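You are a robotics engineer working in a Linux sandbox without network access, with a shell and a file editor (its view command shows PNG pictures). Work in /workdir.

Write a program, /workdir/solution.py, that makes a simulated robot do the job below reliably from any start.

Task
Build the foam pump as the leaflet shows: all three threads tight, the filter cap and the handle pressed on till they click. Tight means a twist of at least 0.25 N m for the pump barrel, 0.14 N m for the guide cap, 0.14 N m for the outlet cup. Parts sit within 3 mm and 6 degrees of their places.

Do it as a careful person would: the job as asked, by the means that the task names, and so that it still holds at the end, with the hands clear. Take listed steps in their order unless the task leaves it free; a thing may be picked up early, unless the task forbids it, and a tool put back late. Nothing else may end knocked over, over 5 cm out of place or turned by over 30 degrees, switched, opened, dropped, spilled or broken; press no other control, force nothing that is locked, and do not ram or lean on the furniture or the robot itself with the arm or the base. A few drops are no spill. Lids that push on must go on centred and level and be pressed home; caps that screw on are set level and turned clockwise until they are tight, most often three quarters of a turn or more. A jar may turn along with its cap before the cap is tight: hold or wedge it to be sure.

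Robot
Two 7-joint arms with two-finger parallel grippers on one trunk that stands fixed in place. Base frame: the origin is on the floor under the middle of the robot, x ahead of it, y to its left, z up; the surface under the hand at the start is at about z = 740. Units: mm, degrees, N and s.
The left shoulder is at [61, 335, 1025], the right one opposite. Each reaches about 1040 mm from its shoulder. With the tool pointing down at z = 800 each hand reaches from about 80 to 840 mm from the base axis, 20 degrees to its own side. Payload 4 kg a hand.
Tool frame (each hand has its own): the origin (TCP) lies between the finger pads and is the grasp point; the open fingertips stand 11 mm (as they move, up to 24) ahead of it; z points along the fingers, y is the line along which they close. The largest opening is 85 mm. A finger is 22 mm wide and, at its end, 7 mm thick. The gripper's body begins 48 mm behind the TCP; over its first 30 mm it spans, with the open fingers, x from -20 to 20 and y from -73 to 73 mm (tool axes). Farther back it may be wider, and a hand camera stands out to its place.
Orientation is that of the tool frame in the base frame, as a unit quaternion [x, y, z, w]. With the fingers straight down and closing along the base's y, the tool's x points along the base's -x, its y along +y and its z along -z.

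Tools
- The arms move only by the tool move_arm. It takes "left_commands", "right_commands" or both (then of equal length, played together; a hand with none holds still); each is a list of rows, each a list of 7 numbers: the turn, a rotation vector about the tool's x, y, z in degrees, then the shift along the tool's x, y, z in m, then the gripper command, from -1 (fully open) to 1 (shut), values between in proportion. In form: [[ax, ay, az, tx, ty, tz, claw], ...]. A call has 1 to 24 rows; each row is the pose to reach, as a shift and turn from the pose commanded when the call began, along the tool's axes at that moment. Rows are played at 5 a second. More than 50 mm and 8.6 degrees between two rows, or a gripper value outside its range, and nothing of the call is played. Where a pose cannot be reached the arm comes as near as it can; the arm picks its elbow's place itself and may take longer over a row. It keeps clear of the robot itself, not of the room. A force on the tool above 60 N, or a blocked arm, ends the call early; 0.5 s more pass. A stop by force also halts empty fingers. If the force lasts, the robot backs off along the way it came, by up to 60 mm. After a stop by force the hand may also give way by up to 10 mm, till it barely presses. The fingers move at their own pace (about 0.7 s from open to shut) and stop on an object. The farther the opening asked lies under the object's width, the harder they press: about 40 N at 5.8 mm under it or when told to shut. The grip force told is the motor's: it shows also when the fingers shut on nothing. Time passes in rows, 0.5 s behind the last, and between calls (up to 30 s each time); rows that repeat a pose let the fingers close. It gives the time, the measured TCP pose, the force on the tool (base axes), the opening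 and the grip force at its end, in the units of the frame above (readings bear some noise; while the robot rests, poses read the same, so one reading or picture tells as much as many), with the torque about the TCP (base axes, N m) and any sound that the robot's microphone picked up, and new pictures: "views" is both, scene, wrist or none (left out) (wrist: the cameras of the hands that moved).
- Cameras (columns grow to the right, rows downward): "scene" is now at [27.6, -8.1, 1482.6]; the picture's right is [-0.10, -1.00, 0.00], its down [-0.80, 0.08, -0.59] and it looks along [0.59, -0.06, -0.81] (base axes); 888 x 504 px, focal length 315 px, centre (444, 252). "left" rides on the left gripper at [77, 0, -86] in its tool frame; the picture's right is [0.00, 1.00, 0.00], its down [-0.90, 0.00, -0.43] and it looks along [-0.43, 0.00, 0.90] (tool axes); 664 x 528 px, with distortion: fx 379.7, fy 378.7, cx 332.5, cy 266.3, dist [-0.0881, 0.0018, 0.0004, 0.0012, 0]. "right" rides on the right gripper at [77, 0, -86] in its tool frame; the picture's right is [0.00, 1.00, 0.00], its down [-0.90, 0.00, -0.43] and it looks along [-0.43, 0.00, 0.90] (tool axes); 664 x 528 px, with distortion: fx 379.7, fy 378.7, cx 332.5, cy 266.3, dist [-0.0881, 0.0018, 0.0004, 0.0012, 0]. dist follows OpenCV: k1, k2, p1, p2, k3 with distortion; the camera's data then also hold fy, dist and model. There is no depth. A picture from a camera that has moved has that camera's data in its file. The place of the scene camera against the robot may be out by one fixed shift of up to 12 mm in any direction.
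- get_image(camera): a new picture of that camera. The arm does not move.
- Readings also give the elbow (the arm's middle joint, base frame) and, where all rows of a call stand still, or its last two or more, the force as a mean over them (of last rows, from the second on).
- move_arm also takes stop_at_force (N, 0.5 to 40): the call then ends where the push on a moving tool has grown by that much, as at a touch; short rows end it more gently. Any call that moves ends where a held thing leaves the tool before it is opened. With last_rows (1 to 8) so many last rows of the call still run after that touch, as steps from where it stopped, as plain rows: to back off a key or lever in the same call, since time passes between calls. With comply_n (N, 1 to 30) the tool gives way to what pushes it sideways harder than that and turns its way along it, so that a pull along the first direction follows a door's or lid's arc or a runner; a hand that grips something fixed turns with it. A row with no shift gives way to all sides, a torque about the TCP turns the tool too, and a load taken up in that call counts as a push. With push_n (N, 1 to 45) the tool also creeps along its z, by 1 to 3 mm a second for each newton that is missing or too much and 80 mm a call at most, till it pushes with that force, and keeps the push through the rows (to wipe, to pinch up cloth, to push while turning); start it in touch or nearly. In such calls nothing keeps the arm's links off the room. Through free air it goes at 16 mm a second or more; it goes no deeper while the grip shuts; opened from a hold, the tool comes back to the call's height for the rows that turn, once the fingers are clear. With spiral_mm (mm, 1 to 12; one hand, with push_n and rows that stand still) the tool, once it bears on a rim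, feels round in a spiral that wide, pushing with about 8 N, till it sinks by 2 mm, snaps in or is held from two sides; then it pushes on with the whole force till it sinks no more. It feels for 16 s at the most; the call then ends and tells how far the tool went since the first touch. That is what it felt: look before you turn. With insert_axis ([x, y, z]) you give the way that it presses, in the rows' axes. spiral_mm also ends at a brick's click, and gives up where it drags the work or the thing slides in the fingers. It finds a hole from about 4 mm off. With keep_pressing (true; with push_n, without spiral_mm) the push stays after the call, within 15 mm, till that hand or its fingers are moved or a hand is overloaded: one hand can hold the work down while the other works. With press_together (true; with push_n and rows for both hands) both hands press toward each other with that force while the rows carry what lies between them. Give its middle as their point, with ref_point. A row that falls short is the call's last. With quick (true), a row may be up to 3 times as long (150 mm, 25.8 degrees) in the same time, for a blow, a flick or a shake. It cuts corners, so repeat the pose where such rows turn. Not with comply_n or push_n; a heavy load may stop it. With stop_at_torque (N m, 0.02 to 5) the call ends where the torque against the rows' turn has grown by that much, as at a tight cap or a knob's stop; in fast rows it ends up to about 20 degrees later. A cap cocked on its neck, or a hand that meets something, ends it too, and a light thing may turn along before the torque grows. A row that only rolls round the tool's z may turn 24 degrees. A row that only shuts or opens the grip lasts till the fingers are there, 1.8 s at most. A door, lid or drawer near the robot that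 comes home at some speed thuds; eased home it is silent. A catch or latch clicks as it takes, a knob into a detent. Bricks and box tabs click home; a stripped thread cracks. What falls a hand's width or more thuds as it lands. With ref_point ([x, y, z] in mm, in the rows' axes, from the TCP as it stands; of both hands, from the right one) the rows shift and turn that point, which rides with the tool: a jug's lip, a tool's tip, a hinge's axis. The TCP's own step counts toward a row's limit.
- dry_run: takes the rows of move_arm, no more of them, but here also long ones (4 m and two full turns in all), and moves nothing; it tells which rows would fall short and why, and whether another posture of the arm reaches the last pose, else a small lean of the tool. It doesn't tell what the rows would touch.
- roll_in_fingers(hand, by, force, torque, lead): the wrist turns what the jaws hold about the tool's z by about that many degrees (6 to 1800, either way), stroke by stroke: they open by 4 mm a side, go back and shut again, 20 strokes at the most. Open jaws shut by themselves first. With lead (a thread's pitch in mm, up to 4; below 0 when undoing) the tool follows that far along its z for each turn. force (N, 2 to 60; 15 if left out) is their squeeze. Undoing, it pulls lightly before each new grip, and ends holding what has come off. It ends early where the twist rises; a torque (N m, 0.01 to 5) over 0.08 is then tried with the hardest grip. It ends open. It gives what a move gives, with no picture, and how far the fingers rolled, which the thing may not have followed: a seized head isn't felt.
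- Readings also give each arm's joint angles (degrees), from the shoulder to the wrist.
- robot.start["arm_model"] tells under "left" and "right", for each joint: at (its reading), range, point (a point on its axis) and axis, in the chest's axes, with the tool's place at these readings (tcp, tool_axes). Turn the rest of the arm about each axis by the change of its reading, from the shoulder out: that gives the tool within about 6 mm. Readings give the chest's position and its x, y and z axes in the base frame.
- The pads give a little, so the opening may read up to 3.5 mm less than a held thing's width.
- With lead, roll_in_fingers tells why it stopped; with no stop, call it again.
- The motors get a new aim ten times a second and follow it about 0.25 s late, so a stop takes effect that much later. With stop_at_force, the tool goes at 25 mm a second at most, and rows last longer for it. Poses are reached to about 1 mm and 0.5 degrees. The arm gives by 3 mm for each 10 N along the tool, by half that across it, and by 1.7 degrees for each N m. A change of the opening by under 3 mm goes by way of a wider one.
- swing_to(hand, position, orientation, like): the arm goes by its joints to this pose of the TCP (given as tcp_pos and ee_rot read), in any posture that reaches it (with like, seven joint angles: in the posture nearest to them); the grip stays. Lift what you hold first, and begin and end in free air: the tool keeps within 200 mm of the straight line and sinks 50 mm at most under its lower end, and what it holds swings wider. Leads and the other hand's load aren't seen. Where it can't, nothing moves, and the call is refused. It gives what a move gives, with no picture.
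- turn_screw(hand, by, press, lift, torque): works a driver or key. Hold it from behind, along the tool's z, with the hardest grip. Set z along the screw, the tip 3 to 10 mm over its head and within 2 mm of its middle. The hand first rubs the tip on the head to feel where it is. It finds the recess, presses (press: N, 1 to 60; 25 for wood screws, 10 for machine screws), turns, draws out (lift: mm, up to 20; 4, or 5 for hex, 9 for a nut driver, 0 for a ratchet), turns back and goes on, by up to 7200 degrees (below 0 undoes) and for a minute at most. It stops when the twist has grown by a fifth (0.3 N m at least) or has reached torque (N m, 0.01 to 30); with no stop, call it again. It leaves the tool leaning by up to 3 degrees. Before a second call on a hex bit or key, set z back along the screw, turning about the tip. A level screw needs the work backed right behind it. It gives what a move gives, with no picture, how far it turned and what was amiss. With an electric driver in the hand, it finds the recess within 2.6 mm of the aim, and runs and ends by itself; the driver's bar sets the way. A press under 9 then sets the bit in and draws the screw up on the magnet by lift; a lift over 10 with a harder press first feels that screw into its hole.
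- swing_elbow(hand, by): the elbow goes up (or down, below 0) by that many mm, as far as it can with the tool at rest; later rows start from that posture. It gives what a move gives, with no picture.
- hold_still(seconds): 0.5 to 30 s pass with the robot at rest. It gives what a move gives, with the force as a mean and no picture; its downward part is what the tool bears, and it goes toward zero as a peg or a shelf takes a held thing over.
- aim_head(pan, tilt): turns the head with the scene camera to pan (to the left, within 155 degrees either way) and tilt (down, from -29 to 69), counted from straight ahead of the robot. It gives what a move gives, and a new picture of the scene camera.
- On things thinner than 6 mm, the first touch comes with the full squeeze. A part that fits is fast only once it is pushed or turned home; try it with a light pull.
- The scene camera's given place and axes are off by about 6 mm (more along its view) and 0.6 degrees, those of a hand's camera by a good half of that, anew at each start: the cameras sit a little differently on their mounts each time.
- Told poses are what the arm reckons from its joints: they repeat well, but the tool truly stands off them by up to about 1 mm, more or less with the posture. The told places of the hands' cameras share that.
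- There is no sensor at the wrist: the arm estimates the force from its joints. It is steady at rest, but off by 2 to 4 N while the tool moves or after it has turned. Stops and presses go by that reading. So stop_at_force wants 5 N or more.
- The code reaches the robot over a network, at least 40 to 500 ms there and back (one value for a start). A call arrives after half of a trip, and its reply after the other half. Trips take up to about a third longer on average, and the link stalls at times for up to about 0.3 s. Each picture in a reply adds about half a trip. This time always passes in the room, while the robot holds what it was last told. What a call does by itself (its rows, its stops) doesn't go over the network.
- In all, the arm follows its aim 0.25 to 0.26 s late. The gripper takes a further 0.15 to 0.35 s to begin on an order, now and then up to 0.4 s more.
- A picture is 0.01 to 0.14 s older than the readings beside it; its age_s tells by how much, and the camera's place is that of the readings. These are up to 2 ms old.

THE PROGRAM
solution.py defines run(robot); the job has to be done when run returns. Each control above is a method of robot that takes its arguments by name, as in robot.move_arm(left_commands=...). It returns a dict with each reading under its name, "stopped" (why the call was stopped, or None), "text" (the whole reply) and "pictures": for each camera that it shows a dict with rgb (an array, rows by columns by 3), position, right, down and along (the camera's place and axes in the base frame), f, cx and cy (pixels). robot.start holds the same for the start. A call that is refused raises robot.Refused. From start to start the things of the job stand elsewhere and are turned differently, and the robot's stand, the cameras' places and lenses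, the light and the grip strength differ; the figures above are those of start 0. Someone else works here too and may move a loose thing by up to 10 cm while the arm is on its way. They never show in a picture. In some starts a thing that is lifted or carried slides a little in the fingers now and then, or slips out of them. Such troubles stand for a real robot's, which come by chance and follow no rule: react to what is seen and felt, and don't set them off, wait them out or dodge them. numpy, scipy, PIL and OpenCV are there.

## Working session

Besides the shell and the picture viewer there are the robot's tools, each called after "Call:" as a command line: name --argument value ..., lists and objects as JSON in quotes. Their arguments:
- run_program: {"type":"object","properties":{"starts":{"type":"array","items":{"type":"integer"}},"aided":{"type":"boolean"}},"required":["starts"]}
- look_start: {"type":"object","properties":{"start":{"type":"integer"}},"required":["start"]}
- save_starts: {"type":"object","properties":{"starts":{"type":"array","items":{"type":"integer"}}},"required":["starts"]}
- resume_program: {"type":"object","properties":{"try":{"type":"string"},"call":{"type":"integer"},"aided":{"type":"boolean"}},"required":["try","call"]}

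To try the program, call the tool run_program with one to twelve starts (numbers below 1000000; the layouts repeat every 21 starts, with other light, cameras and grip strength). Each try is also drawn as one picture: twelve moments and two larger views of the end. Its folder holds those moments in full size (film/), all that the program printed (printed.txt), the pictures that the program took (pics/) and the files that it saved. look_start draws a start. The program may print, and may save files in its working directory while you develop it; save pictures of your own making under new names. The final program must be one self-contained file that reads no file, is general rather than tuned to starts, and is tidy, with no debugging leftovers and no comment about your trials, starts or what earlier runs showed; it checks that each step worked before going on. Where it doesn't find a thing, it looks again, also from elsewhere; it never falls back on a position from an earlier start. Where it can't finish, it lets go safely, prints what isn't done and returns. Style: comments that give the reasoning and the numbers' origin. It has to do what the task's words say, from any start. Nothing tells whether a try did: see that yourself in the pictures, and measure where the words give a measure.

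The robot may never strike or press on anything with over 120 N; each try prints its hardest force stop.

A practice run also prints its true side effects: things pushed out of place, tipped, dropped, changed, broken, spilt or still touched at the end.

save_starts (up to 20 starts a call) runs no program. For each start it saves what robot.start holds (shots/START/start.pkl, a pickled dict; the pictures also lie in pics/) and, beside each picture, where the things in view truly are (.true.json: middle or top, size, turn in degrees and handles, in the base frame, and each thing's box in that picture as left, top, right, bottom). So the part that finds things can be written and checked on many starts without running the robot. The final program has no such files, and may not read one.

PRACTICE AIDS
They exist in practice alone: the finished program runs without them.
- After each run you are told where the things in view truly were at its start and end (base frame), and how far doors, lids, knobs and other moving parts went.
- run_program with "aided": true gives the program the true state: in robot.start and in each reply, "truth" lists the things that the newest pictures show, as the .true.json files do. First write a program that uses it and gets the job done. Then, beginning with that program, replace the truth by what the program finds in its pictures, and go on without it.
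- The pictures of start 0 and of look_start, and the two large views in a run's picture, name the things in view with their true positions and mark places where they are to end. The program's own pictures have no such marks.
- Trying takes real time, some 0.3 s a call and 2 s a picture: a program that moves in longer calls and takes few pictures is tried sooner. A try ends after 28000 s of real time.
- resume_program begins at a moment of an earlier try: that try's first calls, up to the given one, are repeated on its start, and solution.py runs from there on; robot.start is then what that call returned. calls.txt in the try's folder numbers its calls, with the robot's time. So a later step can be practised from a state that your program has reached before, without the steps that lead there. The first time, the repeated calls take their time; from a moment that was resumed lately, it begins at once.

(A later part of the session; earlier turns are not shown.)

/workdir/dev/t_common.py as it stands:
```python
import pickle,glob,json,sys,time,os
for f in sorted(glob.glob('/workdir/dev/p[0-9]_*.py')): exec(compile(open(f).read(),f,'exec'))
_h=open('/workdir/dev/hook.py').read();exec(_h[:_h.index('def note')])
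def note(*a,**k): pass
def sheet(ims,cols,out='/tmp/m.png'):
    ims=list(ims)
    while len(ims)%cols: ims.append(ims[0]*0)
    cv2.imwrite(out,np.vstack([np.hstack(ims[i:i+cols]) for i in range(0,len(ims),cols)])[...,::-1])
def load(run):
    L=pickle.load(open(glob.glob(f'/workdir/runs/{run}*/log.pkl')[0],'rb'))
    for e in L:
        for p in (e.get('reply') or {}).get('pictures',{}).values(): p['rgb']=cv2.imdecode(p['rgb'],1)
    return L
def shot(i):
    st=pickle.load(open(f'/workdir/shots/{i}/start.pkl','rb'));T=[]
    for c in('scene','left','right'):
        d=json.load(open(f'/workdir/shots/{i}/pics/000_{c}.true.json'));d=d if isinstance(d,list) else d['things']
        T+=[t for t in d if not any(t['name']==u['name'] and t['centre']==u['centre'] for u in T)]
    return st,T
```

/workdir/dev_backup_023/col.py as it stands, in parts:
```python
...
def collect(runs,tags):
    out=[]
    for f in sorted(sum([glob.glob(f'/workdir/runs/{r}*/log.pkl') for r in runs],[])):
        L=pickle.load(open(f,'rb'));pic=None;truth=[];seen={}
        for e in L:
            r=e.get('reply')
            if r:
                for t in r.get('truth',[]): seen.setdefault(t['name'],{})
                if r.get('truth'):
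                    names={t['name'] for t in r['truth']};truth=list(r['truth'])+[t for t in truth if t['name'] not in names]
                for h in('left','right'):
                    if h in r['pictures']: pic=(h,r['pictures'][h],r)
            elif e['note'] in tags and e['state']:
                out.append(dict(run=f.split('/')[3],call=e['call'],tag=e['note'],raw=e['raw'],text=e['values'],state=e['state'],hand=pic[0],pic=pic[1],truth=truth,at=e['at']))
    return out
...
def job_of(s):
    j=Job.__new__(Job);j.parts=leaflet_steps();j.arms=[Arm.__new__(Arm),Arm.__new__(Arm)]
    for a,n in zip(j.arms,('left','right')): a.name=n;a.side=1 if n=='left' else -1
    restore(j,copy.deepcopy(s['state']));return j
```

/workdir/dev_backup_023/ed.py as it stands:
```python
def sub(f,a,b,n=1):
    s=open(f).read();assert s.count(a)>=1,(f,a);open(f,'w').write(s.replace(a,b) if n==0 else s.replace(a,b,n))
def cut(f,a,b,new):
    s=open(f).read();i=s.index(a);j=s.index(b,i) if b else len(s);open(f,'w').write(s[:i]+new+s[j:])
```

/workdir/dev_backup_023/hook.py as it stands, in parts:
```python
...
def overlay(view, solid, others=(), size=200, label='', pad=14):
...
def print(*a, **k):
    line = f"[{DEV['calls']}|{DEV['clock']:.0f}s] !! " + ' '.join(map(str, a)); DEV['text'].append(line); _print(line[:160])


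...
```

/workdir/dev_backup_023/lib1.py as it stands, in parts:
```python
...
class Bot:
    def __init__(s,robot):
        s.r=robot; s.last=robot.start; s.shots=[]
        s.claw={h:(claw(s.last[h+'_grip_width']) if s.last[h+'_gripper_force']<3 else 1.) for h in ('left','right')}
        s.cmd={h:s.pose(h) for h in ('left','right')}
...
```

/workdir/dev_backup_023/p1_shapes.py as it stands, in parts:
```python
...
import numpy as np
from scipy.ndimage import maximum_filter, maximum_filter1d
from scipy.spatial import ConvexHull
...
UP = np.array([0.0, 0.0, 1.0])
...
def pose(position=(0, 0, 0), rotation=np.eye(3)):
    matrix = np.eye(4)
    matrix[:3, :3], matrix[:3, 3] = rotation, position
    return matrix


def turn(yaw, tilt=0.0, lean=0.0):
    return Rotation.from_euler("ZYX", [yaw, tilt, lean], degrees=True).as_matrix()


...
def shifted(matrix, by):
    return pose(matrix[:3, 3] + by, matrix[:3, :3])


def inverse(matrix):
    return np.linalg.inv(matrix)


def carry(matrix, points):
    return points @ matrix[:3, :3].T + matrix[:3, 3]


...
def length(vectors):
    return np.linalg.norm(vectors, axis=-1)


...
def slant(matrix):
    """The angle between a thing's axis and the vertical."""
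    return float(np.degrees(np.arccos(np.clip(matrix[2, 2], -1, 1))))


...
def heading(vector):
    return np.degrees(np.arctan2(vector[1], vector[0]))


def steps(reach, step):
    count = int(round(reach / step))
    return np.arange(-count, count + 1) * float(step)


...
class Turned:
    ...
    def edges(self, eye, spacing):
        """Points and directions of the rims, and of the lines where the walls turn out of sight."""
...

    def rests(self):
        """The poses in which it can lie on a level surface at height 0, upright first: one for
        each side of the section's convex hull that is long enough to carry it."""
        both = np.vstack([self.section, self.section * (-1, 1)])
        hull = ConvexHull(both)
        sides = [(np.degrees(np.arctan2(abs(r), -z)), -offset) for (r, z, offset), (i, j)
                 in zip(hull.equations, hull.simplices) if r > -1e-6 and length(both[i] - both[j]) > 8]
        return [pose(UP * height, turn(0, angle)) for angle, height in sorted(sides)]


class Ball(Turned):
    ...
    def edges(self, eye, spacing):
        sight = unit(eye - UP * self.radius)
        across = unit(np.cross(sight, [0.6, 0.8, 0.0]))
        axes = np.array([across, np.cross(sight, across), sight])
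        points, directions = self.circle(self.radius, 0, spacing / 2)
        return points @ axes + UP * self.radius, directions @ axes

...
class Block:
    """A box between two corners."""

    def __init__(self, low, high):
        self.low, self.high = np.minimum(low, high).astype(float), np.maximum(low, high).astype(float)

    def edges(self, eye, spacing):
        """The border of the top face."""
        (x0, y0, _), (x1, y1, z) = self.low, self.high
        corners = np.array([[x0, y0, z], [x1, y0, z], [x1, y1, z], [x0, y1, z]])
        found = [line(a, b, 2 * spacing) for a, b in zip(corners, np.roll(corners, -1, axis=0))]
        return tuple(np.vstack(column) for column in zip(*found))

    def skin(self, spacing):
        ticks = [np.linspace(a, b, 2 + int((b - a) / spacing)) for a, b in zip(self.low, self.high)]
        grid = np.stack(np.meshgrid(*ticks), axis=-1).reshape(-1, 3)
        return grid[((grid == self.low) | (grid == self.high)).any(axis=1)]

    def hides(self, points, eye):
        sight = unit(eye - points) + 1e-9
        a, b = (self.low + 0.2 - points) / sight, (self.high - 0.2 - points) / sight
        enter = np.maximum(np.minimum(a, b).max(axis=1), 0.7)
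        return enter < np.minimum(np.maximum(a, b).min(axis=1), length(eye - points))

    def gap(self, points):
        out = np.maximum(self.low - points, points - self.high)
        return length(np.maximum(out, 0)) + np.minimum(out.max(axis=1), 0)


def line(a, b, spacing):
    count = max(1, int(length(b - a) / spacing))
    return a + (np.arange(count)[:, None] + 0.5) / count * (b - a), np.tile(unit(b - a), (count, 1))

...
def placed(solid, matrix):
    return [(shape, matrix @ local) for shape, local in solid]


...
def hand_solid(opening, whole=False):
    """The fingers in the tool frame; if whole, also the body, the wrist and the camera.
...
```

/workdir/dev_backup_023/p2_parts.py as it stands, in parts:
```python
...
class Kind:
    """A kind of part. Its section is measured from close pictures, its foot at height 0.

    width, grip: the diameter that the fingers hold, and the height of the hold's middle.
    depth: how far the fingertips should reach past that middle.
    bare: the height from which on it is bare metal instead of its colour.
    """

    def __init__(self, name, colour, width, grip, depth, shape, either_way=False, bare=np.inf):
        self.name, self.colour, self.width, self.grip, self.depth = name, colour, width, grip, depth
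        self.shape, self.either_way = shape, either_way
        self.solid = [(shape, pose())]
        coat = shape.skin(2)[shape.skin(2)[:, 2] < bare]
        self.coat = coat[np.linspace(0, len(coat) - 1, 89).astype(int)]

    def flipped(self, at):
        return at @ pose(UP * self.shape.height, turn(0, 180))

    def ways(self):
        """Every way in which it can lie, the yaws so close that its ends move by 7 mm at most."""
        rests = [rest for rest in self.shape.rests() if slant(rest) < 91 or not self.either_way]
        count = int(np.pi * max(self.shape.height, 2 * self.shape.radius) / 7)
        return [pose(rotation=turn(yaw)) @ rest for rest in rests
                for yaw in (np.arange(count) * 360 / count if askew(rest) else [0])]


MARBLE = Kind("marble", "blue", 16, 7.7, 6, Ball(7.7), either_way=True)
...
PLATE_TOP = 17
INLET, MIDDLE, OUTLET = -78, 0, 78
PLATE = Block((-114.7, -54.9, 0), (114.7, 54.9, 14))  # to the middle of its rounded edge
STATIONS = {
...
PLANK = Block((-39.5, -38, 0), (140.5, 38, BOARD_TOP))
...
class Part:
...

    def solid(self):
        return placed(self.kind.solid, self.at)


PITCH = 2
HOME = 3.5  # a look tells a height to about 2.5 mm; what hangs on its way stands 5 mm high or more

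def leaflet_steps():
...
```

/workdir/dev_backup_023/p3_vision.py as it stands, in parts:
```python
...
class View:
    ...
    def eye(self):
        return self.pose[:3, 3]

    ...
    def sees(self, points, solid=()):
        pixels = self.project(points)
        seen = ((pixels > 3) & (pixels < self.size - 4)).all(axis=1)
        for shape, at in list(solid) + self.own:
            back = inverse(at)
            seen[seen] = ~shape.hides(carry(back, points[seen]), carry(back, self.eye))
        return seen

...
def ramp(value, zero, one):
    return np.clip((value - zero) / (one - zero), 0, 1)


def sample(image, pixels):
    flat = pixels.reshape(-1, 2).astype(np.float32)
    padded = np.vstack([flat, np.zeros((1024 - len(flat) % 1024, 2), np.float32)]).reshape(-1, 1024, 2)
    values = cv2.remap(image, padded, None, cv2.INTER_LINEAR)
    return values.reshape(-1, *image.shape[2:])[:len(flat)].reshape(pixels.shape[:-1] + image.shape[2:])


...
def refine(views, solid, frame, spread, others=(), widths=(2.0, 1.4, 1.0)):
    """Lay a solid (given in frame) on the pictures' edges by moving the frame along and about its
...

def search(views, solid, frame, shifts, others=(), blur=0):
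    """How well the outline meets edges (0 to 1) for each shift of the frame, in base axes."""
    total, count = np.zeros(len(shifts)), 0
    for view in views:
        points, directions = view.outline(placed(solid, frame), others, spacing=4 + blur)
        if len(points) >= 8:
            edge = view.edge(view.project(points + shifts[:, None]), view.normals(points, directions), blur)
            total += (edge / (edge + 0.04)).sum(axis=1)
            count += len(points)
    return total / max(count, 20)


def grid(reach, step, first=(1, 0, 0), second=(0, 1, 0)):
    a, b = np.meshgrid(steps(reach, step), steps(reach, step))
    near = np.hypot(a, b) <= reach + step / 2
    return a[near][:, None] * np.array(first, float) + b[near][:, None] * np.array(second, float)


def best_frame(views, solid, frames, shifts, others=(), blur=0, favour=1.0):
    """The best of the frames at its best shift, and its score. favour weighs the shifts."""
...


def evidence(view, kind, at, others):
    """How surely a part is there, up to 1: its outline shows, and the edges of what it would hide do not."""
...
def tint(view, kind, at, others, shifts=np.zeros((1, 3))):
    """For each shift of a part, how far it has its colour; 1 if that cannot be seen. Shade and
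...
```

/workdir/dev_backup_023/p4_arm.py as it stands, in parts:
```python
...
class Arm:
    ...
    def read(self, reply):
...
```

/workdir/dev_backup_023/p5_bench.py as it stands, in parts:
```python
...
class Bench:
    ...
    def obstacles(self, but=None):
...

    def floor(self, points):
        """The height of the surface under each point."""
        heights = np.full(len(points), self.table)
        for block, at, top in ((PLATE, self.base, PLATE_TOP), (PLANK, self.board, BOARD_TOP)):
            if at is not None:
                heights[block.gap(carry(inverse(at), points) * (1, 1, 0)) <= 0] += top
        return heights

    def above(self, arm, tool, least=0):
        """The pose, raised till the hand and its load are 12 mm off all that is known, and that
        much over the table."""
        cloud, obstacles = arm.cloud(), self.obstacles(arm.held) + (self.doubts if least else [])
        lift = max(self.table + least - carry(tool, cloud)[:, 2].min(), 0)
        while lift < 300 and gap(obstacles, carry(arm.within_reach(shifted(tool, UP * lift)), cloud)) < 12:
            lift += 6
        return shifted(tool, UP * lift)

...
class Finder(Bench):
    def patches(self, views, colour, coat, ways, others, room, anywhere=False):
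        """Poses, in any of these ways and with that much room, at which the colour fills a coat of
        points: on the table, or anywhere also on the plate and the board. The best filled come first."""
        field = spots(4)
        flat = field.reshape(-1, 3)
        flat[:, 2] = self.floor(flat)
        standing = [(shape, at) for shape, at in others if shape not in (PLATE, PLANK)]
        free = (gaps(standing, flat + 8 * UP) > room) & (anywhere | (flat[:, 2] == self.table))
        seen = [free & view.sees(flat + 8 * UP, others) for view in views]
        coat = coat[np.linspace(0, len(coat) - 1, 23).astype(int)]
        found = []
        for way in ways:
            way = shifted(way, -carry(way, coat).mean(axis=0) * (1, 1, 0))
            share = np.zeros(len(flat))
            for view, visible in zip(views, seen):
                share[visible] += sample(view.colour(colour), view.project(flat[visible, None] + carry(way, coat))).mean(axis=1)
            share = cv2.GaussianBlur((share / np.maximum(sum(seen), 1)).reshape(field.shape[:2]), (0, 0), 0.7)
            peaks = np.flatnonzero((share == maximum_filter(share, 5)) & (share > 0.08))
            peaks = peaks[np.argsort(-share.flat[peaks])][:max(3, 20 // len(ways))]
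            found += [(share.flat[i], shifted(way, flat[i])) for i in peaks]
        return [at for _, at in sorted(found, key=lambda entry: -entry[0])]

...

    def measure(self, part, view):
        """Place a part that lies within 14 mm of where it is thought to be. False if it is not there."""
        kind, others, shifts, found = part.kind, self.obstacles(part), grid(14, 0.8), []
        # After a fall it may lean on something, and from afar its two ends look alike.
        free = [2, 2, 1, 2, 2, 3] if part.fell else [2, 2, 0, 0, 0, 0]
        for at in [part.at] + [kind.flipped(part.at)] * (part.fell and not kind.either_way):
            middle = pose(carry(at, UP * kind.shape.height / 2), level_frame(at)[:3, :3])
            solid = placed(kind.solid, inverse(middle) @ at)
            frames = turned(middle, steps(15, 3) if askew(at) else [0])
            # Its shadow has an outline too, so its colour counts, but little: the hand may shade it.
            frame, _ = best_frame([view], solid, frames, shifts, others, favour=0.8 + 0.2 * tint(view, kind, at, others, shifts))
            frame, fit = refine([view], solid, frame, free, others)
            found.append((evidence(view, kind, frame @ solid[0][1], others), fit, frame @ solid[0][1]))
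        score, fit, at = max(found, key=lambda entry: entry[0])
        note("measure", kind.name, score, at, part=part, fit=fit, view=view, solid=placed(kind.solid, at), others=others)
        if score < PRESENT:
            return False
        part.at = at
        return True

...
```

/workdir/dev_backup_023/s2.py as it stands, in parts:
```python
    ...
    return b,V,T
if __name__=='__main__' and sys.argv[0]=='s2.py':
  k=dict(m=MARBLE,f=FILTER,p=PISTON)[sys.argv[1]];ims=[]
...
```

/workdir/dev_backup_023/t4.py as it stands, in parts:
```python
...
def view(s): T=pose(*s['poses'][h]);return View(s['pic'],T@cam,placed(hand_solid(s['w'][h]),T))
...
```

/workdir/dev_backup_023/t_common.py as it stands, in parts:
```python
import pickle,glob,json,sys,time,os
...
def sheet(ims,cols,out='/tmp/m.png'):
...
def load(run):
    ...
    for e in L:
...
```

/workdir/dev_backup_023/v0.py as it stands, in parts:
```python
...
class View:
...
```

View /tmp/m.png

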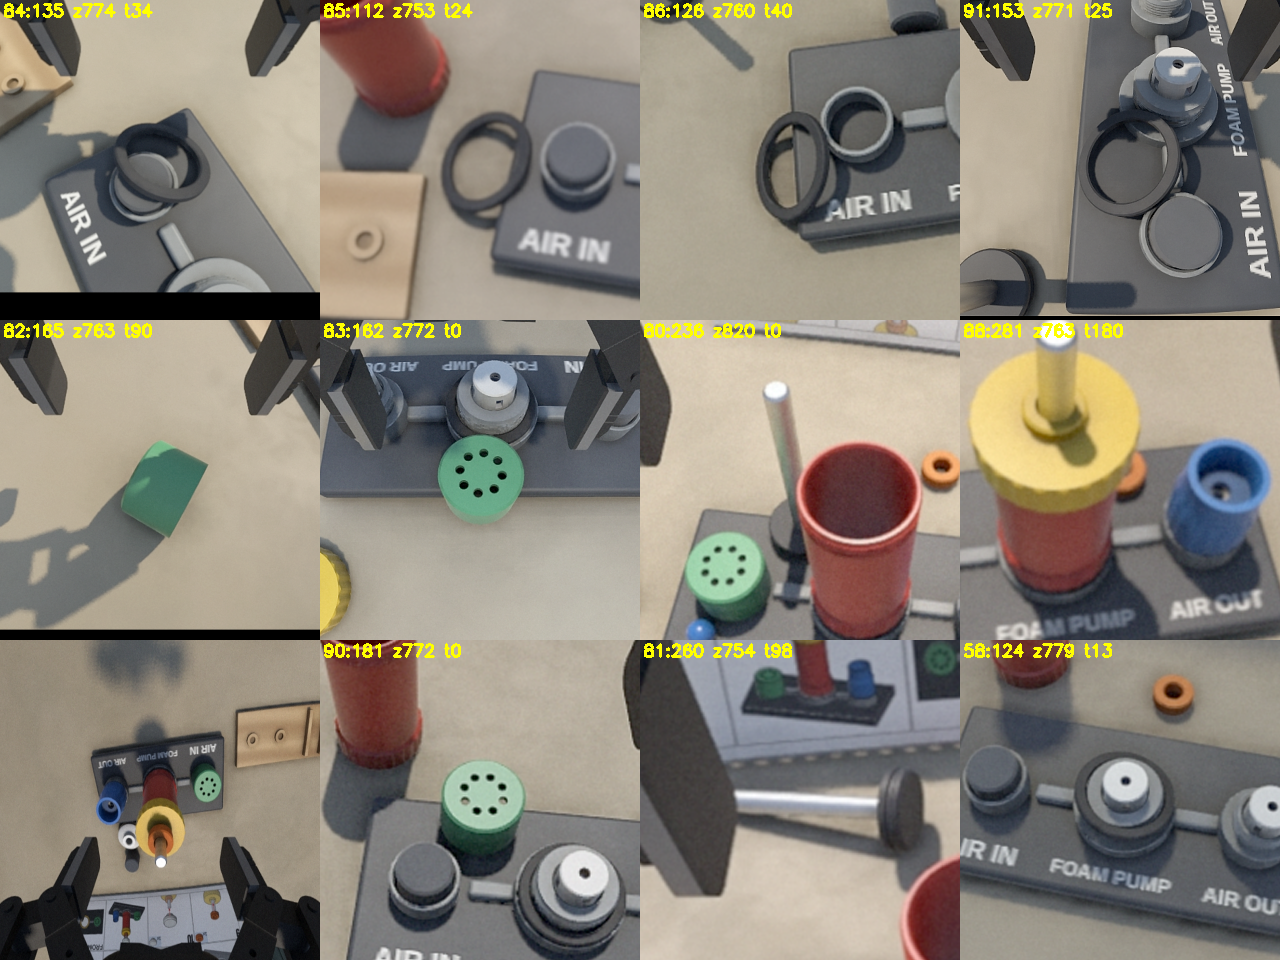

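```bash
cd /workdir/runs; for s in 84:131 85:110 86:123 91:148 82:133 83:154 80:232 88:277 87:408; do echo == $s; awk -v n=${s#*:} 'match($0,/^\[([0-9]+)/){k=substr($0,2,RLENGTH-1)+0; if(k>=n && k<=n+32)print}' 023_start${s%:*}/notes.txt | grep -E "sight|measure |seated|plan|grip" | head -7 | cut -c1-170; done; python3 -c "import mujoco; print(mujoco.__version__)"
```

```text
== 84:131
[133|293s] sight barrel seal 0.60 [622.7  87.  756.7]y0 ERR [  0.7   2.  -14.9] z753 t34 y-76
[135|298s] measure barrel seal 0.56 [616.2  89.5 756.5]/3@179 fit=0.36 ERR [ -5.9   4.5 -15.2] z753 t34 y-76
[137|303s] sight barrel seal 0.63 [627.9  84.6 756.7]y0 ERR [  5.9  -0.4 -14.9] z753 t34 y-76
[140|312s] measure barrel seal 0.63 [618.9  85.3 756.8]/5@-101 fit=0.54 ERR [ -3.2   0.1 -14.9] z753 t34 y-76
[140|312s] plan barrel seal left [180.   0.   0.] 180 None 0
[145|321s] grip barrel seal 54.40 21.40 [-0.8 -1.4  5.7]
== 85:110
[112|236s] sight barrel seal 0.80 [600.3 125.4 739.9]y0 ERR [ -0.7  -3.6 -10.8] z738 t24 y-80
[114|242s] sight barrel seal 0.84 [599.1 126.6 739.9]y0 ERR [ -1.9  -2.4 -10.8] z738 t24 y-80
[116|248s] sight barrel seal 0.85 [599.1 126.6 739.9]y0 ERR [ -1.9  -2.4 -10.8] z738 t24 y-80
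[118|254s] sight barrel seal 0.84 [600.3 126.6 739.9]y0 ERR [ -0.7  -2.4 -10.8] z738 t24 y-80
[120|259s] sight barrel seal 0.85 [599.1 126.6 739.9]y0 ERR [ -1.9  -2.4 -10.8] z738 t24 y-80
[122|265s] sight barrel seal 0.84 [600.3 126.6 739.9]y0 ERR [ -0.7  -2.4 -10.8] z738 t24 y-80
[124|270s] sight barrel seal 0.83 [600.3 126.6 739.9]y0 ERR [ -0.7  -2.4 -10.8] z738 t24 y-80
== 86:123
[126|317s] sight barrel seal 0.71 [592.7  17.8 740.7]y0 ERR [  3.7   1.8 -16.9] z737 t40 y-99
[129|330s] sight barrel seal 0.66 [581.5  13.8 757.7]y0 ERR [-7.5 -2.2  0.1] z737 t40 y-99
[131|338s] measure barrel seal 0.56 [583.4   5.2 759.5]/8@106 fit=0.42 ERR [ -5.7 -10.5   1.8] z737 t40 y-99
[131|338s] plan barrel seal left [106.3  10.   -0. ] 105 None 0
[138|349s] grip barrel seal 48.80 1.70 [1.9 0.8 2.5]
[142|357s] sight barrel seal 0.84 [584.3  19.8 740.7]y0 ERR [ -4.7  -3.2 -11.9] z735 t28 y-116
[144|363s] sight barrel seal 0.85 [584.3  19.8 740.7]y0 ERR [ -4.7  -3.2 -11.9] z735 t28 y-116
== 91:148
[151|338s] sight barrel seal 0.78 [678.7 -10.6 756.9]y0 ERR [ -2.3  -2.6 -11.8] z753 t25 y-70
[153|344s] measure barrel seal 0.70 [680.9 -10.3 755.9]/6@35 fit=0.51 ERR [  0.1  -2.1 -12.8] z753 t25 y-70
[155|350s] sight barrel seal 0.79 [679.9 -10.6 756.9]y0 ERR [ -1.1  -2.6 -11.8] z753 t25 y-70
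[157|356s] measure barrel seal 0.65 [680.1  -8.  757.2]/2@-96 fit=0.49 ERR [ -0.9  -0.1 -11.5] z753 t25 y-70
[157|356s] plan barrel seal right [-105.    0.    0.] -105 None 0
[160|362s] grip barrel seal 49.10 4.50 [-9.3  0.1  1.1]
[164|370s] sight barrel seal 0.72 [666.3  -2.6 756.9]y0 ERR [ -9.7   1.4 -16.8] z750 t39 y-77
== 82:133
[135|341s] sight filter cap 0.53 [ 703.  -151.8  762.6]/90@-36 ERR [ 0.2 -0.7 -1.4] z735 t30 y90
[137|347s] measure filter cap 0.45 [ 702.8 -153.3  765. ]/96@-33 fit=0.35 ERR [ 0.3 -1.4 -0.6] z735 t30 y90
[137|347s] plan filter cap right [-33.1   0.    0. ] -30 [460.    0.  762.6] 90.00
[140|356s] grip filter cap 44.50 36.40 [-0.8 -0.5 -0.7]
[150|381s] measure filter cap 0.45 [445.9  -0.6 760.2]/89@-38 fit=0.35 ERR [ 5.7 -4.8  5.4] z740 t0 y105
[150|381s] plan filter cap right [-217.7  -27.     0. ] -225 [460.    0.  740.1] 0.00
[154|391s] grip filter cap 44.50 36.00 [-0.6 -0.6  0.6]
== 83:154
[156|366s] seated filter cap -0.01 [0.1 0.1 3.7]y0 fit=0.34 ERR [-52.1  85.6   4.1] z757 t0 y-8
[156|366s] seated filter cap 0.03 [-7.3  3.5  7. ]/22@-41 fit=0.33 ERR [-52.3  88.8   6.3] z757 t0 y-8
[159|378s] sight filter cap 0.73 [716.5  38.9 739.9]y0 ERR [  9.5  -3.1 -17.1] z757 t0 y-8
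[162|388s] measure filter cap 0.41 [706.5  42.3 737.9]/3@6 fit=0.47 ERR [  0.4   0.4 -19.1] z757 t0 y-8
[165|399s] sight filter cap 0.79 [713.7  42.9 739.9]y0 ERR [  6.7   0.9 -17.1] z757 t0 y-8
[167|419s] sight filter cap 0.79 [713.3  42.9 739.9]y0 ERR [  6.3   0.9 -17.1] z757 t0 y-8
[169|439s] sight filter cap 0.78 [713.7  42.9 739.9]y0 ERR [  6.7   0.9 -17.1] z757 t0 y-8
== 80:232
[234|695s] seated piston 0.25 [ 0.5 -0.5 79.7]y0 fit=0.29 ERR [-46.4 -42.6 118.4] z757 t0 y109
[234|695s] seated piston 0.12 [-5.5  2.3  0.5]/9@-37 fit=0.62 ERR [-49.5 -44.4  38.5] z757 t0 y109
[236|700s] sight piston 0.50 [549.6  47.4 761.9]/98@-6 ERR [-37.9 -51.6 -66.4] z757 t0 y109
[238|707s] sight piston 0.50 [541.   53.6 761.9]/98@84 ERR [-101.    23.1  -66.4] z757 t0 y109
[240|716s] sight piston 0.51 [552.   27.7 761.9]/98@90 ERR [-97.   -2.3 -66.4] z757 t0 y109
[242|730s] sight piston 0.51 [539.8  44.  761.9]/98@84 ERR [-102.2   13.5  -66.4] z757 t0 y109
[244|738s] sight piston 0.49 [542.8  31.7 760.7]/91@90 ERR [-106.2    2.2  -59.8] z757 t0 y109
== 88:277
[279|940s] seated rubber buffer 0.20 [-0.4  0.6  1. ]y0 fit=0.43 ERR [-37.9  39.6 130.7] z757 t180 y94
[279|940s] seated rubber buffer 0.18 [-0.6  0.2  2.6]/6@-126 fit=0.41 ERR [-38.7  40.1 132.3] z757 t180 y94
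[281|945s] sight rubber buffer 0.82 [645.5 -90.9 757.1]y0 ERR [ 1.5 -0.9 -0.5] z757 t180 y94
[283|962s] sight rubber buffer 0.82 [645.5 -90.5 757.1]y0 ERR [ 1.5 -0.5 -0.5] z757 t180 y94
[285|978s] sight rubber buffer 0.81 [645.1 -90.5 757.1]y0 ERR [ 1.1 -0.5 -0.5] z757 t180 y94
[287|994s] sight rubber buffer 0.82 [645.5 -90.5 757.1]y0 ERR [ 1.5 -0.5 -0.5] z757 t180 y94
[289|1010s] sight rubber buffer 0.82 [645.5 -90.5 757.1]y0 ERR [ 1.5 -0.5 -0.5] z757 t180 y94
== 87:408
[410|1207s] seated pump handle -0.04 [-0.4  0.2  9.6]y0 fit=0.23 ERR [ 51.5 152.4  73.2] z843 t0 y105
[410|1207s] seated pump handle -0.02 [ 5.3 -0.5 11.8]/10@-147 fit=0.29 ERR [ 49.5 148.7  75.1] z843 t0 y105
[412|1211s] sight pump handle 0.81 [ 687.9 -123.7  766.7]/176@0 ERR [ 135.8   79.3 -103.7] z843 t0 y105
[414|1221s] sight pump handle 0.88 [ 683.5 -121.3  739.8]y0 ERR [ 130.5   81.7 -103.7] z843 t0 y105
[416|1227s] measure pump handle 0.78 [ 687.1 -121.9  768.1]/179@26 fit=0.75 ERR [ 134.3   81.2 -102.4] z843 t0 y105
[418|1234s] sight pump handle 0.88 [ 682.7 -121.3  739.8]y0 ERR [ 129.7   81.7 -103.7] z843 t0 y105
[420|1240s] measure pump handle 0.79 [ 687.3 -121.8  767.7]/179@-8 fit=0.76 ERR [ 134.5   81.2 -102.8] z843 t0 y105
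3.10.0
```

```bash
cd /workdir/dev; cat > /tmp/q.py <<'E'
exec(open('/workdir/dev/t_common.py').read())
for run,call in (('019_start12',170),('022_start69',183),('022_start69',220),('022_start72',286),('022_start73',138),('022_start74',164),('022_start77',85),('018_start14',208)):
    L=pickle.load(open(f'/workdir/runs/{run}/log.pkl','rb'))
    g=[e for e in L if e.get('note')=='grip' and e['call']<=call][-1];st=g['state']
    r0=[e for e in L if e['call']==g['call'] and 'reply' in e][0];h=[k for k in r0['kw'] if 'commands' in k][0].split('_')[0]
    r1=[e for e in L if e['call']==call and 'reply' in e][0]['reply']
    a,b=np.array(r0['reply'][h+'_tcp_pos']),np.array(r1[h+'_tcp_pos'])
    print(run,g['values'][:12],call-g['call'],'dt',round(r1['clock']-r0['reply']['clock'],1),'moved',b-a,'base',carry(inverse(st['base']),b),r1['stopped'])
E
python3 /tmp/q.py
```

```text
019_start12 pump barrel  1 dt 2.6 moved [ -7.9 -14.8 107.4] base [-242.3  165.1  199.1] stopped in row 9 (left hand): the held thing left the tool; the commanded pose is now the measured one
022_start69 pump barrel  1 dt 2.2 moved [-31.2 -42.8  40. ] base [-76.4  77.7 131.2] stopped in row 8 (left hand): the held thing left the tool; the commanded pose is now the measured one
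022_start69 piston 12.20 1 dt 3.0 moved [  31.8 -148.4   60.3] base [-291.8  -28.9  173.7] stopped in row 12 (left hand): the held thing left the tool; the commanded pose is now the measured one
022_start72 pump handle  1 dt 2.3 moved [36.9 72.8 45.7] base [ 336.6 -134.8   75.2] stopped in row 9 (right hand): the held thing left the tool; the commanded pose is now the measured one
022_start73 outlet cup 4 4 dt 10.6 moved [-21.  201.8  55.4] base [77.3 -5.  85.6] stopped in row 2 (right hand): the held thing left the tool; the commanded pose is now the measured one
022_start74 pump barrel  1 dt 2.3 moved [ -5.  -70.1  34.8] base [-237.    53.6  125.9] stopped in row 8 (left hand): the held thing left the tool; the commanded pose is now the measured one
022_start77 air filter 2 1 dt 3.9 moved [152.3 172.9  47.2] base [ 41.6 -62.6  83.6] stopped in row 16 (right hand): the held thing left the tool; the commanded pose is now the measured one
018_start14 piston 12.00 7 dt 21.4 moved [  51.8 -190.6  103.5] base [  1.4  -2.  217.7] None
```

```bash
cd /workdir/dev; cat > /tmp/e1.py <<'E'
from ed import *
f='p1_shapes.py'
sub(f,"from scipy.ndimage import maximum_filter, maximum_filter1d","from scipy.ndimage import maximum_filter, maximum_filter1d, minimum_filter")
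sub(f,'''    def rests(self):
        """The poses in which it can lie''','''    def roof(self, points):
        """The height of its top over each point, far below where there is none."""
        tops = np.where(self.cells, (np.arange(len(self.cells))[:, None] - 3) * self.CELL, -1e3).max(axis=0)
        return tops[np.minimum(length(points[:, :2]) / self.CELL + 0.5, len(tops) - 1).astype(int)]

    def attitudes(self, most):
        """Its axis tilted any way by up to so much, in steps that move its rims by 8 mm at most."""
        step = 90 / np.ceil(np.pi / 2 * np.hypot(self.radius, self.height / 2) / 8)
        return [turn(yaw, tilt) for tilt in np.arange(0, most + 1, step)
                for yaw in np.linspace(0, 360, 1 + int(359 / step * abs(np.sin(np.radians(tilt)))), endpoint=False)]

    def rests(self):
        """The poses in which it can lie''')
sub(f,'''    def rests(self):
        return [pose()]
''','''    def attitudes(self, most):
        return [np.eye(3)]

    def rests(self):
        return [pose()]
''')
sub(f,'''    """A box between two corners."""

    def __init__(self, low, high):
        self.low, self.high = np.minimum(low, high).astype(float), np.maximum(low, high).astype(float)
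''','''    """A box between two corners. If its edge is rounded, the top stands higher by crown."""

    def __init__(self, low, high, crown=0):
        self.low, self.high = np.minimum(low, high).astype(float), np.maximum(low, high).astype(float)
        self.crown = crown
''')
sub(f,'''        return length(np.maximum(out, 0)) + np.minimum(out.max(axis=1), 0)
''','''        return length(np.maximum(out, 0)) + np.minimum(out.max(axis=1), 0)

    def roof(self, points):
        under = ((points > self.low) & (points < self.high))[:, :2].all(axis=1)
        return np.where(under, self.high[2] + self.crown, -1e3)
''')
f='p2_parts.py'
sub(f,"PLATE = Block((-114.7, -54.9, 0), (114.7, 54.9, 14))  # to the middle of its rounded edge","PLATE = Block((-114.7, -54.9, 0), (114.7, 54.9, PLATE_TOP - 3), crown=3)")
sub(f,'''    def flipped(self, at):
        return at @ pose(UP * self.shape.height, turn(0, 180))
''','''    def centred(self):
        """The same as a solid, but given in a frame at its middle."""
        return [(self.shape, pose(-UP * self.shape.height / 2))]
''')
sub(f,'''    def solid(self):
        return placed(self.kind.solid, self.at)
''','''    def solid(self):
        return placed(self.kind.solid, self.at)

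    def middle(self):
        return carry(self.at, UP * self.kind.shape.height / 2)
''')
f='p5_bench.py'
cut(f,"    def floor(self, points):","    def above(",'''    def floor(self, points, things):
        """The height of the table, or of those of the things that stand upright, under each point."""
        roofs = [at[2, 3] + shape.roof(carry(inverse(at), points)) for shape, at in things if slant(at) < 6]
        return np.max([np.full(len(points), self.table)] + roofs, axis=0)

''')
sub(f,"flat[:, 2] = self.floor(flat)","flat[:, 2] = self.floor(flat, [(shape, at) for shape, at in others if shape in (PLATE, PLANK)])")
sub(f,'''    def measure(self, part, view):''','''    def measure_fallen(self, part, views):
        """Place a part that fell, within 26 mm of where it was sighted. It may lean on something, so
        it is tried in every attitude, lowered onto what is there till that carries it on all sides."""
        kind, others, middle, solid = part.kind, self.obstacles(part), part.middle(), part.kind.centred()
        ground = middle + np.stack(np.meshgrid(steps(100, 1), steps(100, 1), [0]), axis=-1).reshape(-1, 3)
        relief = minimum_filter(self.floor(ground, others).reshape(201, 201), 3).astype(np.float32)
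        skin = carry(solid[0][1], np.vstack([kind.shape.skin(6), kind.shape.edges(UP, 4)[0]]))

        def lowered(axes, shifts):
            """The shifts of its middle that bring it down to touch, and by how much it could rock there."""
            points = skin @ axes.T
            rise = sample(relief, (points + shifts[:, None])[..., :2] + 100) - points[:, 2] - middle[2]
            sides = [rise[:, points @ side > -2].max(axis=1) for side in turn(heading(axes[:, 2]))[:, :2].T for side in (side, -side)]
            return np.c_[shifts[:, :2], np.max(sides, axis=0)], np.ptp(sides, axis=0)

        tried = []
        for axes in kind.shape.attitudes(90 if kind.either_way else 180):
            shifts, rock = lowered(axes, grid(26, 2))
            shifts = shifts[(rock < 6) & (shifts[:, 2] < 30)]
            if len(shifts):
                tried.append(best_frame(views, solid, [pose(middle, axes)], shifts, blur=2))
        found = []
        for frame, _ in sorted(tried, key=lambda entry: -entry[1])[:16]:
            frame, fit = refine(views, solid, frame, [3, 3, 3] + [0 if kind is MARBLE else 6] * 2 + [0], others, (4, 2.5, 1.5, 1))
            at = frame @ solid[0][1]
            off = np.abs(lowered(frame[:3, :3], frame[:3, 3] - middle + grid(1.5, 1.5))[0][:, 2] - (frame[2, 3] - middle[2])).min()
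            weights = np.array([view.sees(carry(frame, skin), others).mean() for view in views])
            scores = [evidence(view, kind, at, others) * (0.7 + 0.3 * tint(view, kind, at, others)[0]) for view in views]
            found.append((weights @ scores / max(weights.sum(), 1), fit, off, frame))
        return found

    def measure(self, part, view):''')
E
python3 /tmp/e1.py 2>&1 || PYTHONPATH=. python3 /tmp/e1.py
cat > h1.py <<'E'
# fallen parts in old logs: the last few wrist views since the drop, sighted pose -> measure_fallen
from col import *
from multiprocessing import Pool
def cases(f):
    L=pickle.load(open(f,'rb'));out=[];views=[];truth=None;done=set();st=None
    for i,e in enumerate(L):
        r=e.get('reply')
        if r:
            for h in('left','right'):
                if h in r['pictures']: views.append((h,r['pictures'][h],r))
        elif e['note']=='step' and e['state']: pass
        elif e['note']=='sight' and e['state'] and e['raw'][1]>.5:
            st=e['state'];k=[n for n,p in enumerate(st['parts']) if not p['fitted']]
            if not k or not st['parts'][k[0]]['fell'] or k[0] in done or leaflet_steps()[k[0]].kind.name!=e['raw'][0]: continue
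            done.add(k[0]);vs=[views[-1]]
            for g in L[i:]:
                if g.get('note') in('grip','tamp') or len(vs)>2: break
                r=g.get('reply')
                if r: vs+=[(h,r['pictures'][h],r) for h in('left','right') if h in r['pictures'] and all(abs(np.dot(r[h+'_ee_rot'],v[2][v[0]+'_ee_rot']))<.98 or length(np.subtract(r[h+'_tcp_pos'],v[2][v[0]+'_tcp_pos']))>80 for v in vs)]
            out.append(dict(run=f.split('/')[3],call=e['call'],state=st,k=k[0],at=e['raw'][2],views=vs))
    return out
def views_of(c):
    V=[]
    for h,p,r in c['views']:
        a=c['state']['arms'][h=='right'];p=dict(p);p['rgb']=cv2.imdecode(p['rgb'],1);at=pose(r[h+'_tcp_pos'],Rotation.from_quat(r[h+'_ee_rot']).as_matrix())
        V.append(View(p,at@a['camera'],placed(hand_solid(r[h+'_grip_width']),at)))
    return V
def one(c):
    j=job_of(c);p=j.parts[c['k']];p.at=c['at'];V=views_of(c);t0=time.time()
    F=sorted(j.measure_fallen(p,V),key=lambda e:-e[0]*ramp(e[2],8,3))
    T=[t for v in c['views'] for t in v[2].get('truth',[]) if t['name']==p.kind.name]
    t=min(T,key=lambda t:length(t['centre']-p.middle())) if T else dict(centre=np.zeros(3),tilt=-1)
    s,fit,off,fr=F[0]
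    alt=[e for e in F if length((e[3]-fr)[:3,3])>3 or e[3][:3,2]@fr[:3,2]<.98 and not(p.kind.either_way and e[3][:3,2]@fr[:3,2]<-.98)][:1]
    txt=f"{c['run'][-2:]}:{c['call']} {p.kind.name:13} v{len(V)} s{s:.2f} f{fit:.2f} off{off:.1f} err{fr[:3,3]-t['centre']} t{slant(fr):.0f}/{t['tilt']} {time.time()-t0:.0f}s"+(f" | alt s{alt[0][0]:.2f} f{alt[0][1]:.2f} off{alt[0][2]:.1f} t{slant(alt[0][3]):.0f}" if alt else '')
    return txt,overlay(V[-1],placed(p.kind.centred(),fr),j.obstacles(p),size=160,label=f"{c['run'][-2:]}:{c['call']}")
if __name__=='__main__':
    C=sum([cases(f) for r in sys.argv[1:] for f in sorted(glob.glob(f'/workdir/runs/{r}*/log.pkl'))],[])
    with Pool(2) as P: R=P.map(one,C,1)
    for t,_ in R: print(t)
    sheet([i for _,i in R],8)
E
time python3 h1.py 023 022
```

```text
Traceback (most recent call last):
  File "/tmp/e1.py", line 1, in <module>
    from ed import *
ModuleNotFoundError: No module named 'ed'
80:132 filter cap    v2 s0.74 f0.73 off0.6 err[-0.1 -0.3  0.3] t0/0 6s | alt s0.64 f0.39 off0.5 t10
80:236 piston        v2 s0.37 f0.30 off0.6 err[-12.8 -48.6 -40.3] t97/0 7s | alt s0.34 f0.38 off3.2 t100
81:28 marble        v2 s0.78 f0.44 off0.3 err[-0.4  0.  -0. ] t0/32 0s
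81:70 valve cage    v2 s0.77 f0.71 off0.5 err[ 1.  -0.7  0.6] t7/0 2s | alt s0.72 f0.42 off0.5 t12
81:111 air filter    v2 s0.72 f0.72 off0.6 err[-0.1  0.1 -0.1] t1/0 2s | alt s0.66 f0.55 off0.5 t12
81:165 filter cap    v2 s0.74 f0.75 off0.3 err[-0.8  0.2 -0.1] t0/0 5s | alt s0.71 f0.52 off0.9 t5
81:260 piston        v3 s0.74 f0.68 off1.2 err[ 0.1  0.4 -0.6] t98/98 7s | alt s0.68 f0.48 off2.4 t99
81:368 pump handle   v2 s0.72 f0.60 off0.4 err[ 0.1  0.1 -0.2] t90/90 5s | alt s0.61 f0.55 off0.1 t92
82:135 filter cap    v2 s0.73 f0.89 off1.2 err[ 0.2 -1.3 -0.8] t30/30 5s | alt s0.54 f0.37 off0.1 t3
83:159 filter cap    v3 s0.72 f0.67 off0.5 err[ 0.1  0.5 -0.5] t0/0 6s | alt s0.60 f0.47 off1.7 t180
84:24 marble        v2 s0.80 f0.77 off1.2 err[-0.8 -0.4  0.5] t0/1 0s
84:78 valve cage    v2 s0.87 f0.91 off2.3 err[-0.3 -0.6  1.7] t0/0 2s | alt s0.87 f0.81 off1.7 t14
84:133 barrel seal   v3 s0.71 f0.52 off0.1 err[0.  0.2 0.4] t33/34 4s | alt s0.53 f0.33 off0.3 t44
85:112 barrel seal   v1 s0.80 f0.71 off0.2 err[-0.6 -1.3  0.5] t23/24 1s | alt s0.71 f0.45 off2.3 t37
86:40 marble        v2 s0.82 f0.82 off0.7 err[-0.3  0.4 -0.4] t0/66 0s
86:126 barrel seal   v2 s0.72 f0.47 off0.1 err[-0.3 -0.   1.6] t44/40 2s | alt s0.63 f0.38 off0.1 t44
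87:25 marble        v2 s0.78 f0.84 off2.4 err[ 0.2  1.6 -3. ] t0/73 0s
87:54 marble        v2 s0.78 f0.71 off2.8 err[-0.5  0.6  2.1] t0/27 0s
87:257 piston        v2 s0.74 f0.53 off2.4 err[-0.8  0.5 -1.7] t99/98 6s | alt s0.69 f0.41 off0.7 t96
87:313 guide cap     v2 s0.76 f0.59 off0.6 err[ 0.2 -0.8 -0.8] t180/180 6s | alt s0.71 f0.34 off1.5 t169
87:384 rubber buffer v2 s0.82 f0.61 off0.9 err[-0.1 -1.2 -0.2] t2/0 1s | alt s0.78 f0.45 off1.7 t17
87:412 pump handle   v3 s0.81 f0.43 off2.7 err[ 684.1 -120.9  752.2] t9/-1 6s | alt s0.81 f0.71 off1.4 t178
88:93 air filter    v2 s0.70 f0.63 off1.6 err[-0.2  0.2  2. ] t1/0 2s | alt s0.69 f0.52 off2.8 t22
88:281 rubber buffer v1 s0.43 f0.33 off0.4 err[-10.7  -6.5   8.3] t61/180 1s | alt s0.38 f0.39 off1.1 t59
89:261 rubber buffer v2 s0.83 f0.63 off2.6 err[-0.1 -0.2 -0.5] t6/0 1s | alt s0.82 f0.53 off1.3 t10
89:294 pump handle   v1 s0.53 f0.46 off1.9 err[514.2 164.  622.8] t59/0 3s | alt s0.53 f0.40 off0.5 t25
90:68 valve cage    v2 s0.85 f0.77 off0.2 err[ 0.1 -0.1  2. ] t179/180 2s | alt s0.77 f0.82 off0.5 t1
90:181 filter cap    v2 s0.77 f0.79 off2.2 err[-0.5 -0.7 -0.4] t1/0 5s | alt s0.77 f0.62 off0.8 t3
90:260 pump barrel   v2 s0.74 f0.73 off1.3 err[0.2 0.  0.4] t92/92 15s | alt s0.65 f0.46 off1.3 t98
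90:334 piston        v2 s0.72 f0.80 off1.4 err[-0.7 -0.3  0.6] t0/0 8s | alt s0.59 f0.58 off1.8 t4
91:43 marble        v2 s0.81 f0.90 off5.1 err[ 0.3  0.9 -5.7] t0/15 0s
91:151 barrel seal   v2 s0.78 f0.53 off1.7 err[-0.   0.5 -0.4] t20/25 3s | alt s0.65 f0.33 off0.7 t29
91:257 outlet cup    v2 s0.71 f0.77 off0.1 err[0.1 0.1 0.5] t0/0 8s | alt s0.64 f0.39 off0.1 t7
91:552 pump barrel   v2 s0.77 f0.76 off0.4 err[-0.2  0.6  0.1] t91/92 17s | alt s0.56 f0.41 off2.2 t95
69:185 pump barrel   v2 s0.79 f0.67 off1.3 err[ 0.8 -0.5 -0.3] t0/0 17s | alt s0.72 f0.44 off2.8 t5
69:222 piston        v1 s0.65 f0.44 off0.8 err[-6.9 -4.4  0.2] t99/98 5s | alt s0.60 f0.29 off1.7 t100
72:288 pump handle   v2 s0.82 f0.65 off0.0 err[1.3 0.2 0.4] t0/0 5s | alt s0.80 f0.54 off0.7 t15
73:142 outlet cup    v2 s0.66 f0.55 off0.2 err[-0.8 -1.1 -0.2] t90/90 8s | alt s0.51 f0.33 off3.2 t88
74:166 pump barrel   v2 s0.68 f0.55 off0.2 err[-0.6 -1.9  0.4] t90/92 15s | alt s0.57 f0.37 off0.9 t96
77:87 air filter    v2 s0.71 f0.65 off0.8 err[ 0.1 -0.8 -0.5] t1/0 2s | alt s0.64 f0.53 off2.8 t13
79:246 pump barrel   v3 s0.75 f0.51 off1.4 err[-0.8  0.1 -0.6] t92/92 17s | alt s0.59 f0.41 off3.5 t98
real	1m49.495s
user	3m25.549s
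sys	0m1.301s
```

```bash
cd /workdir/dev; export PYTHONPATH=.; cat > /tmp/e2.py <<'E'
from ed import *
f='p5_bench.py'
cut(f,"    def measure_fallen(","    def measure(self, part, view):",'''    def measure_fallen(self, part, views):
        """Place a part that fell, within 26 mm of where it was sighted. It may lean on something, so
        it is tried in every attitude, lowered onto what is there, wherever that carries it on all sides."""
        kind, others, middle = part.kind, self.obstacles(part), part.middle()
        # Heights round it, a millimetre apart; slopes are taken back by as much, so that it can lie close by.
        ground = middle + np.stack(np.meshgrid(steps(100, 1), steps(100, 1), [0]), axis=-1).reshape(-1, 3)
        relief = minimum_filter(self.floor(ground, others).reshape(201, 201), 3).astype(np.float32)
        skin = np.vstack([kind.shape.skin(6), kind.shape.edges(UP, 4)[0]])

        def lowered(at, shifts):
            """The shifts, with the heights at which it touches, and by how much it could rock there."""
            points = carry(at, skin)
            rise = sample(relief, (points - middle + shifts[:, None])[..., :2] + 100) - points[:, 2]
            level = (points - points.mean(axis=0)) @ turn(heading(at[:3, 2]))[:, :2]
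            sides = [rise[:, half > -2].max(axis=1) for half in np.c_[level, -level].T]
            return np.c_[shifts[:, :2], np.max(sides, axis=0)], np.ptp(sides, axis=0)

        tried, found = [], []
        for axes in kind.shape.attitudes(90 if kind.either_way else 180):
            at = kind.about(middle, axes)
            shifts, rock = lowered(at, grid(26, 2))
            shifts = shifts[(rock < 6) & (shifts[:, 2] < 30)]
            if len(shifts):
                colour = np.mean([tint(view, kind, at, (), shifts) for view in views], axis=0)
                tried.append(best_frame(views, kind.solid, [at], shifts, blur=2, favour=0.6 + 0.4 * colour))
        for at, _ in sorted(tried, key=lambda entry: -entry[1])[:16]:
            at = kind.at_rest(refine_part(views, kind, at, [3, 3, 3, 6, 6, 6], others, (4, 2.5, 1.5))[0])
            shifts = lowered(at, grid(1.5, 1.5))[0]
            at = shifted(at, shifts[np.abs(shifts[:, 2]).argmin()])
            at, fit = refine_part(views, kind, at, [2, 2, 0, 0, 0, 2], others)
            weights = np.array([view.sees(carry(at, skin), others).mean() for view in views])
            scores = [evidence(view, kind, at, others) * (0.7 + 0.3 * tint(view, kind, at, others)[0]) for view in views]
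            found.append(((weights @ scores / max(weights.sum(), 1) + fit) / 2, fit, at))
        return found

''')
f='p2_parts.py'
cut(f,"    def centred(self):","    def ways(self):",'''    def middle(self, at):
        return carry(at, UP * self.shape.height / 2)

    def about(self, middle, axes):
        """The pose with this middle and these axes."""
        return pose(middle, axes) @ pose(-UP * self.shape.height / 2)

    def at_rest(self, at):
        """The pose, turned to the nearest tilt at which it rests if that moves its rims by under 2.5 mm."""
        rests = [slant(rest) for rest in self.shape.rests()]
        tilt = min(rests, key=lambda tilt: abs(tilt - slant(at)))
        near = np.radians(abs(tilt - slant(at))) * np.hypot(self.shape.radius, self.shape.height / 2) < 2.5
        return self.about(self.middle(at), turn(heading(at[:3, 2]), tilt if near or len(rests) == 1 else slant(at)))

''')
sub(f,'''
    def middle(self):
        return carry(self.at, UP * self.kind.shape.height / 2)
''','')
sub('p5_bench.py',"self.obstacles(part), part.middle()","self.obstacles(part), part.kind.middle(part.at)")
f='p3_vision.py'
sub(f,'''def search(views''','''def refine_part(views, kind, at, spread, others, widths=(2.0, 1.4, 1.0)):
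    """The same for a part's pose, moved along the base's axes and about the part's middle."""
    frame = pose(kind.middle(at))
    moved, fit = refine(views, placed(kind.solid, inverse(frame) @ at), frame, spread, others, widths)
    return moved @ inverse(frame) @ at, fit


def search(views''')
f='h1.py'
cut(f,"    F=sorted","if __name__",'''    F=sorted(j.measure_fallen(p,V),key=lambda e:-e[0]);M=p.kind.middle
    T=[t for v in c['views'] for t in v[2].get('truth',[]) if t['name']==p.kind.name]
    t=min(T,key=lambda t:length(t['centre']-M(p.at))) if T else dict(centre=np.zeros(3),tilt=-1)
    s,fit,fr=F[0]
    alt=[e for e in F if length(M(e[2])-M(fr))>3 or e[2][:3,2]@fr[:3,2]<.98 and not(p.kind.either_way and e[2][:3,2]@fr[:3,2]<-.98)][:1]
    txt=f"{c['run'][-2:]}:{c['call']} {p.kind.name[-8:]} v{len(V)} s{s:.2f} e{M(fr)-t['centre']} t{slant(fr):.0f}/{t['tilt']}"+(f" | {alt[0][0]:.2f} t{slant(alt[0][2]):.0f}" if alt else '')
    return txt,overlay(V[-1],placed(p.kind.solid,fr),j.obstacles(p),size=160,label=f"{c['run'][-2:]}:{c['call']}")
''')
E
python3 /tmp/e2.py; time python3 h1.py 023 022
```

```text
Traceback (most recent call last):
  File "/workdir/dev/h1.py", line 2, in <module>
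    from col import *
  File "/workdir/dev/col.py", line 2, in <module>
    from t_common import *
  File "/workdir/dev/t_common.py", line 2, in <module>
    for f in sorted(glob.glob('/workdir/dev/p[0-9]_*.py')): exec(compile(open(f).read(),f,'exec'))
                                                            ~~~~^^^^^^^^^^^^^^^^^^^^^^^^^^^^^^^^^^
  File "/workdir/dev/p1_shapes.py", line 12, in <module>
    import cv2
ModuleNotFoundError: No module named 'cv2'

real	0m0.055s
user	0m0.043s
sys	0m0.007s
```

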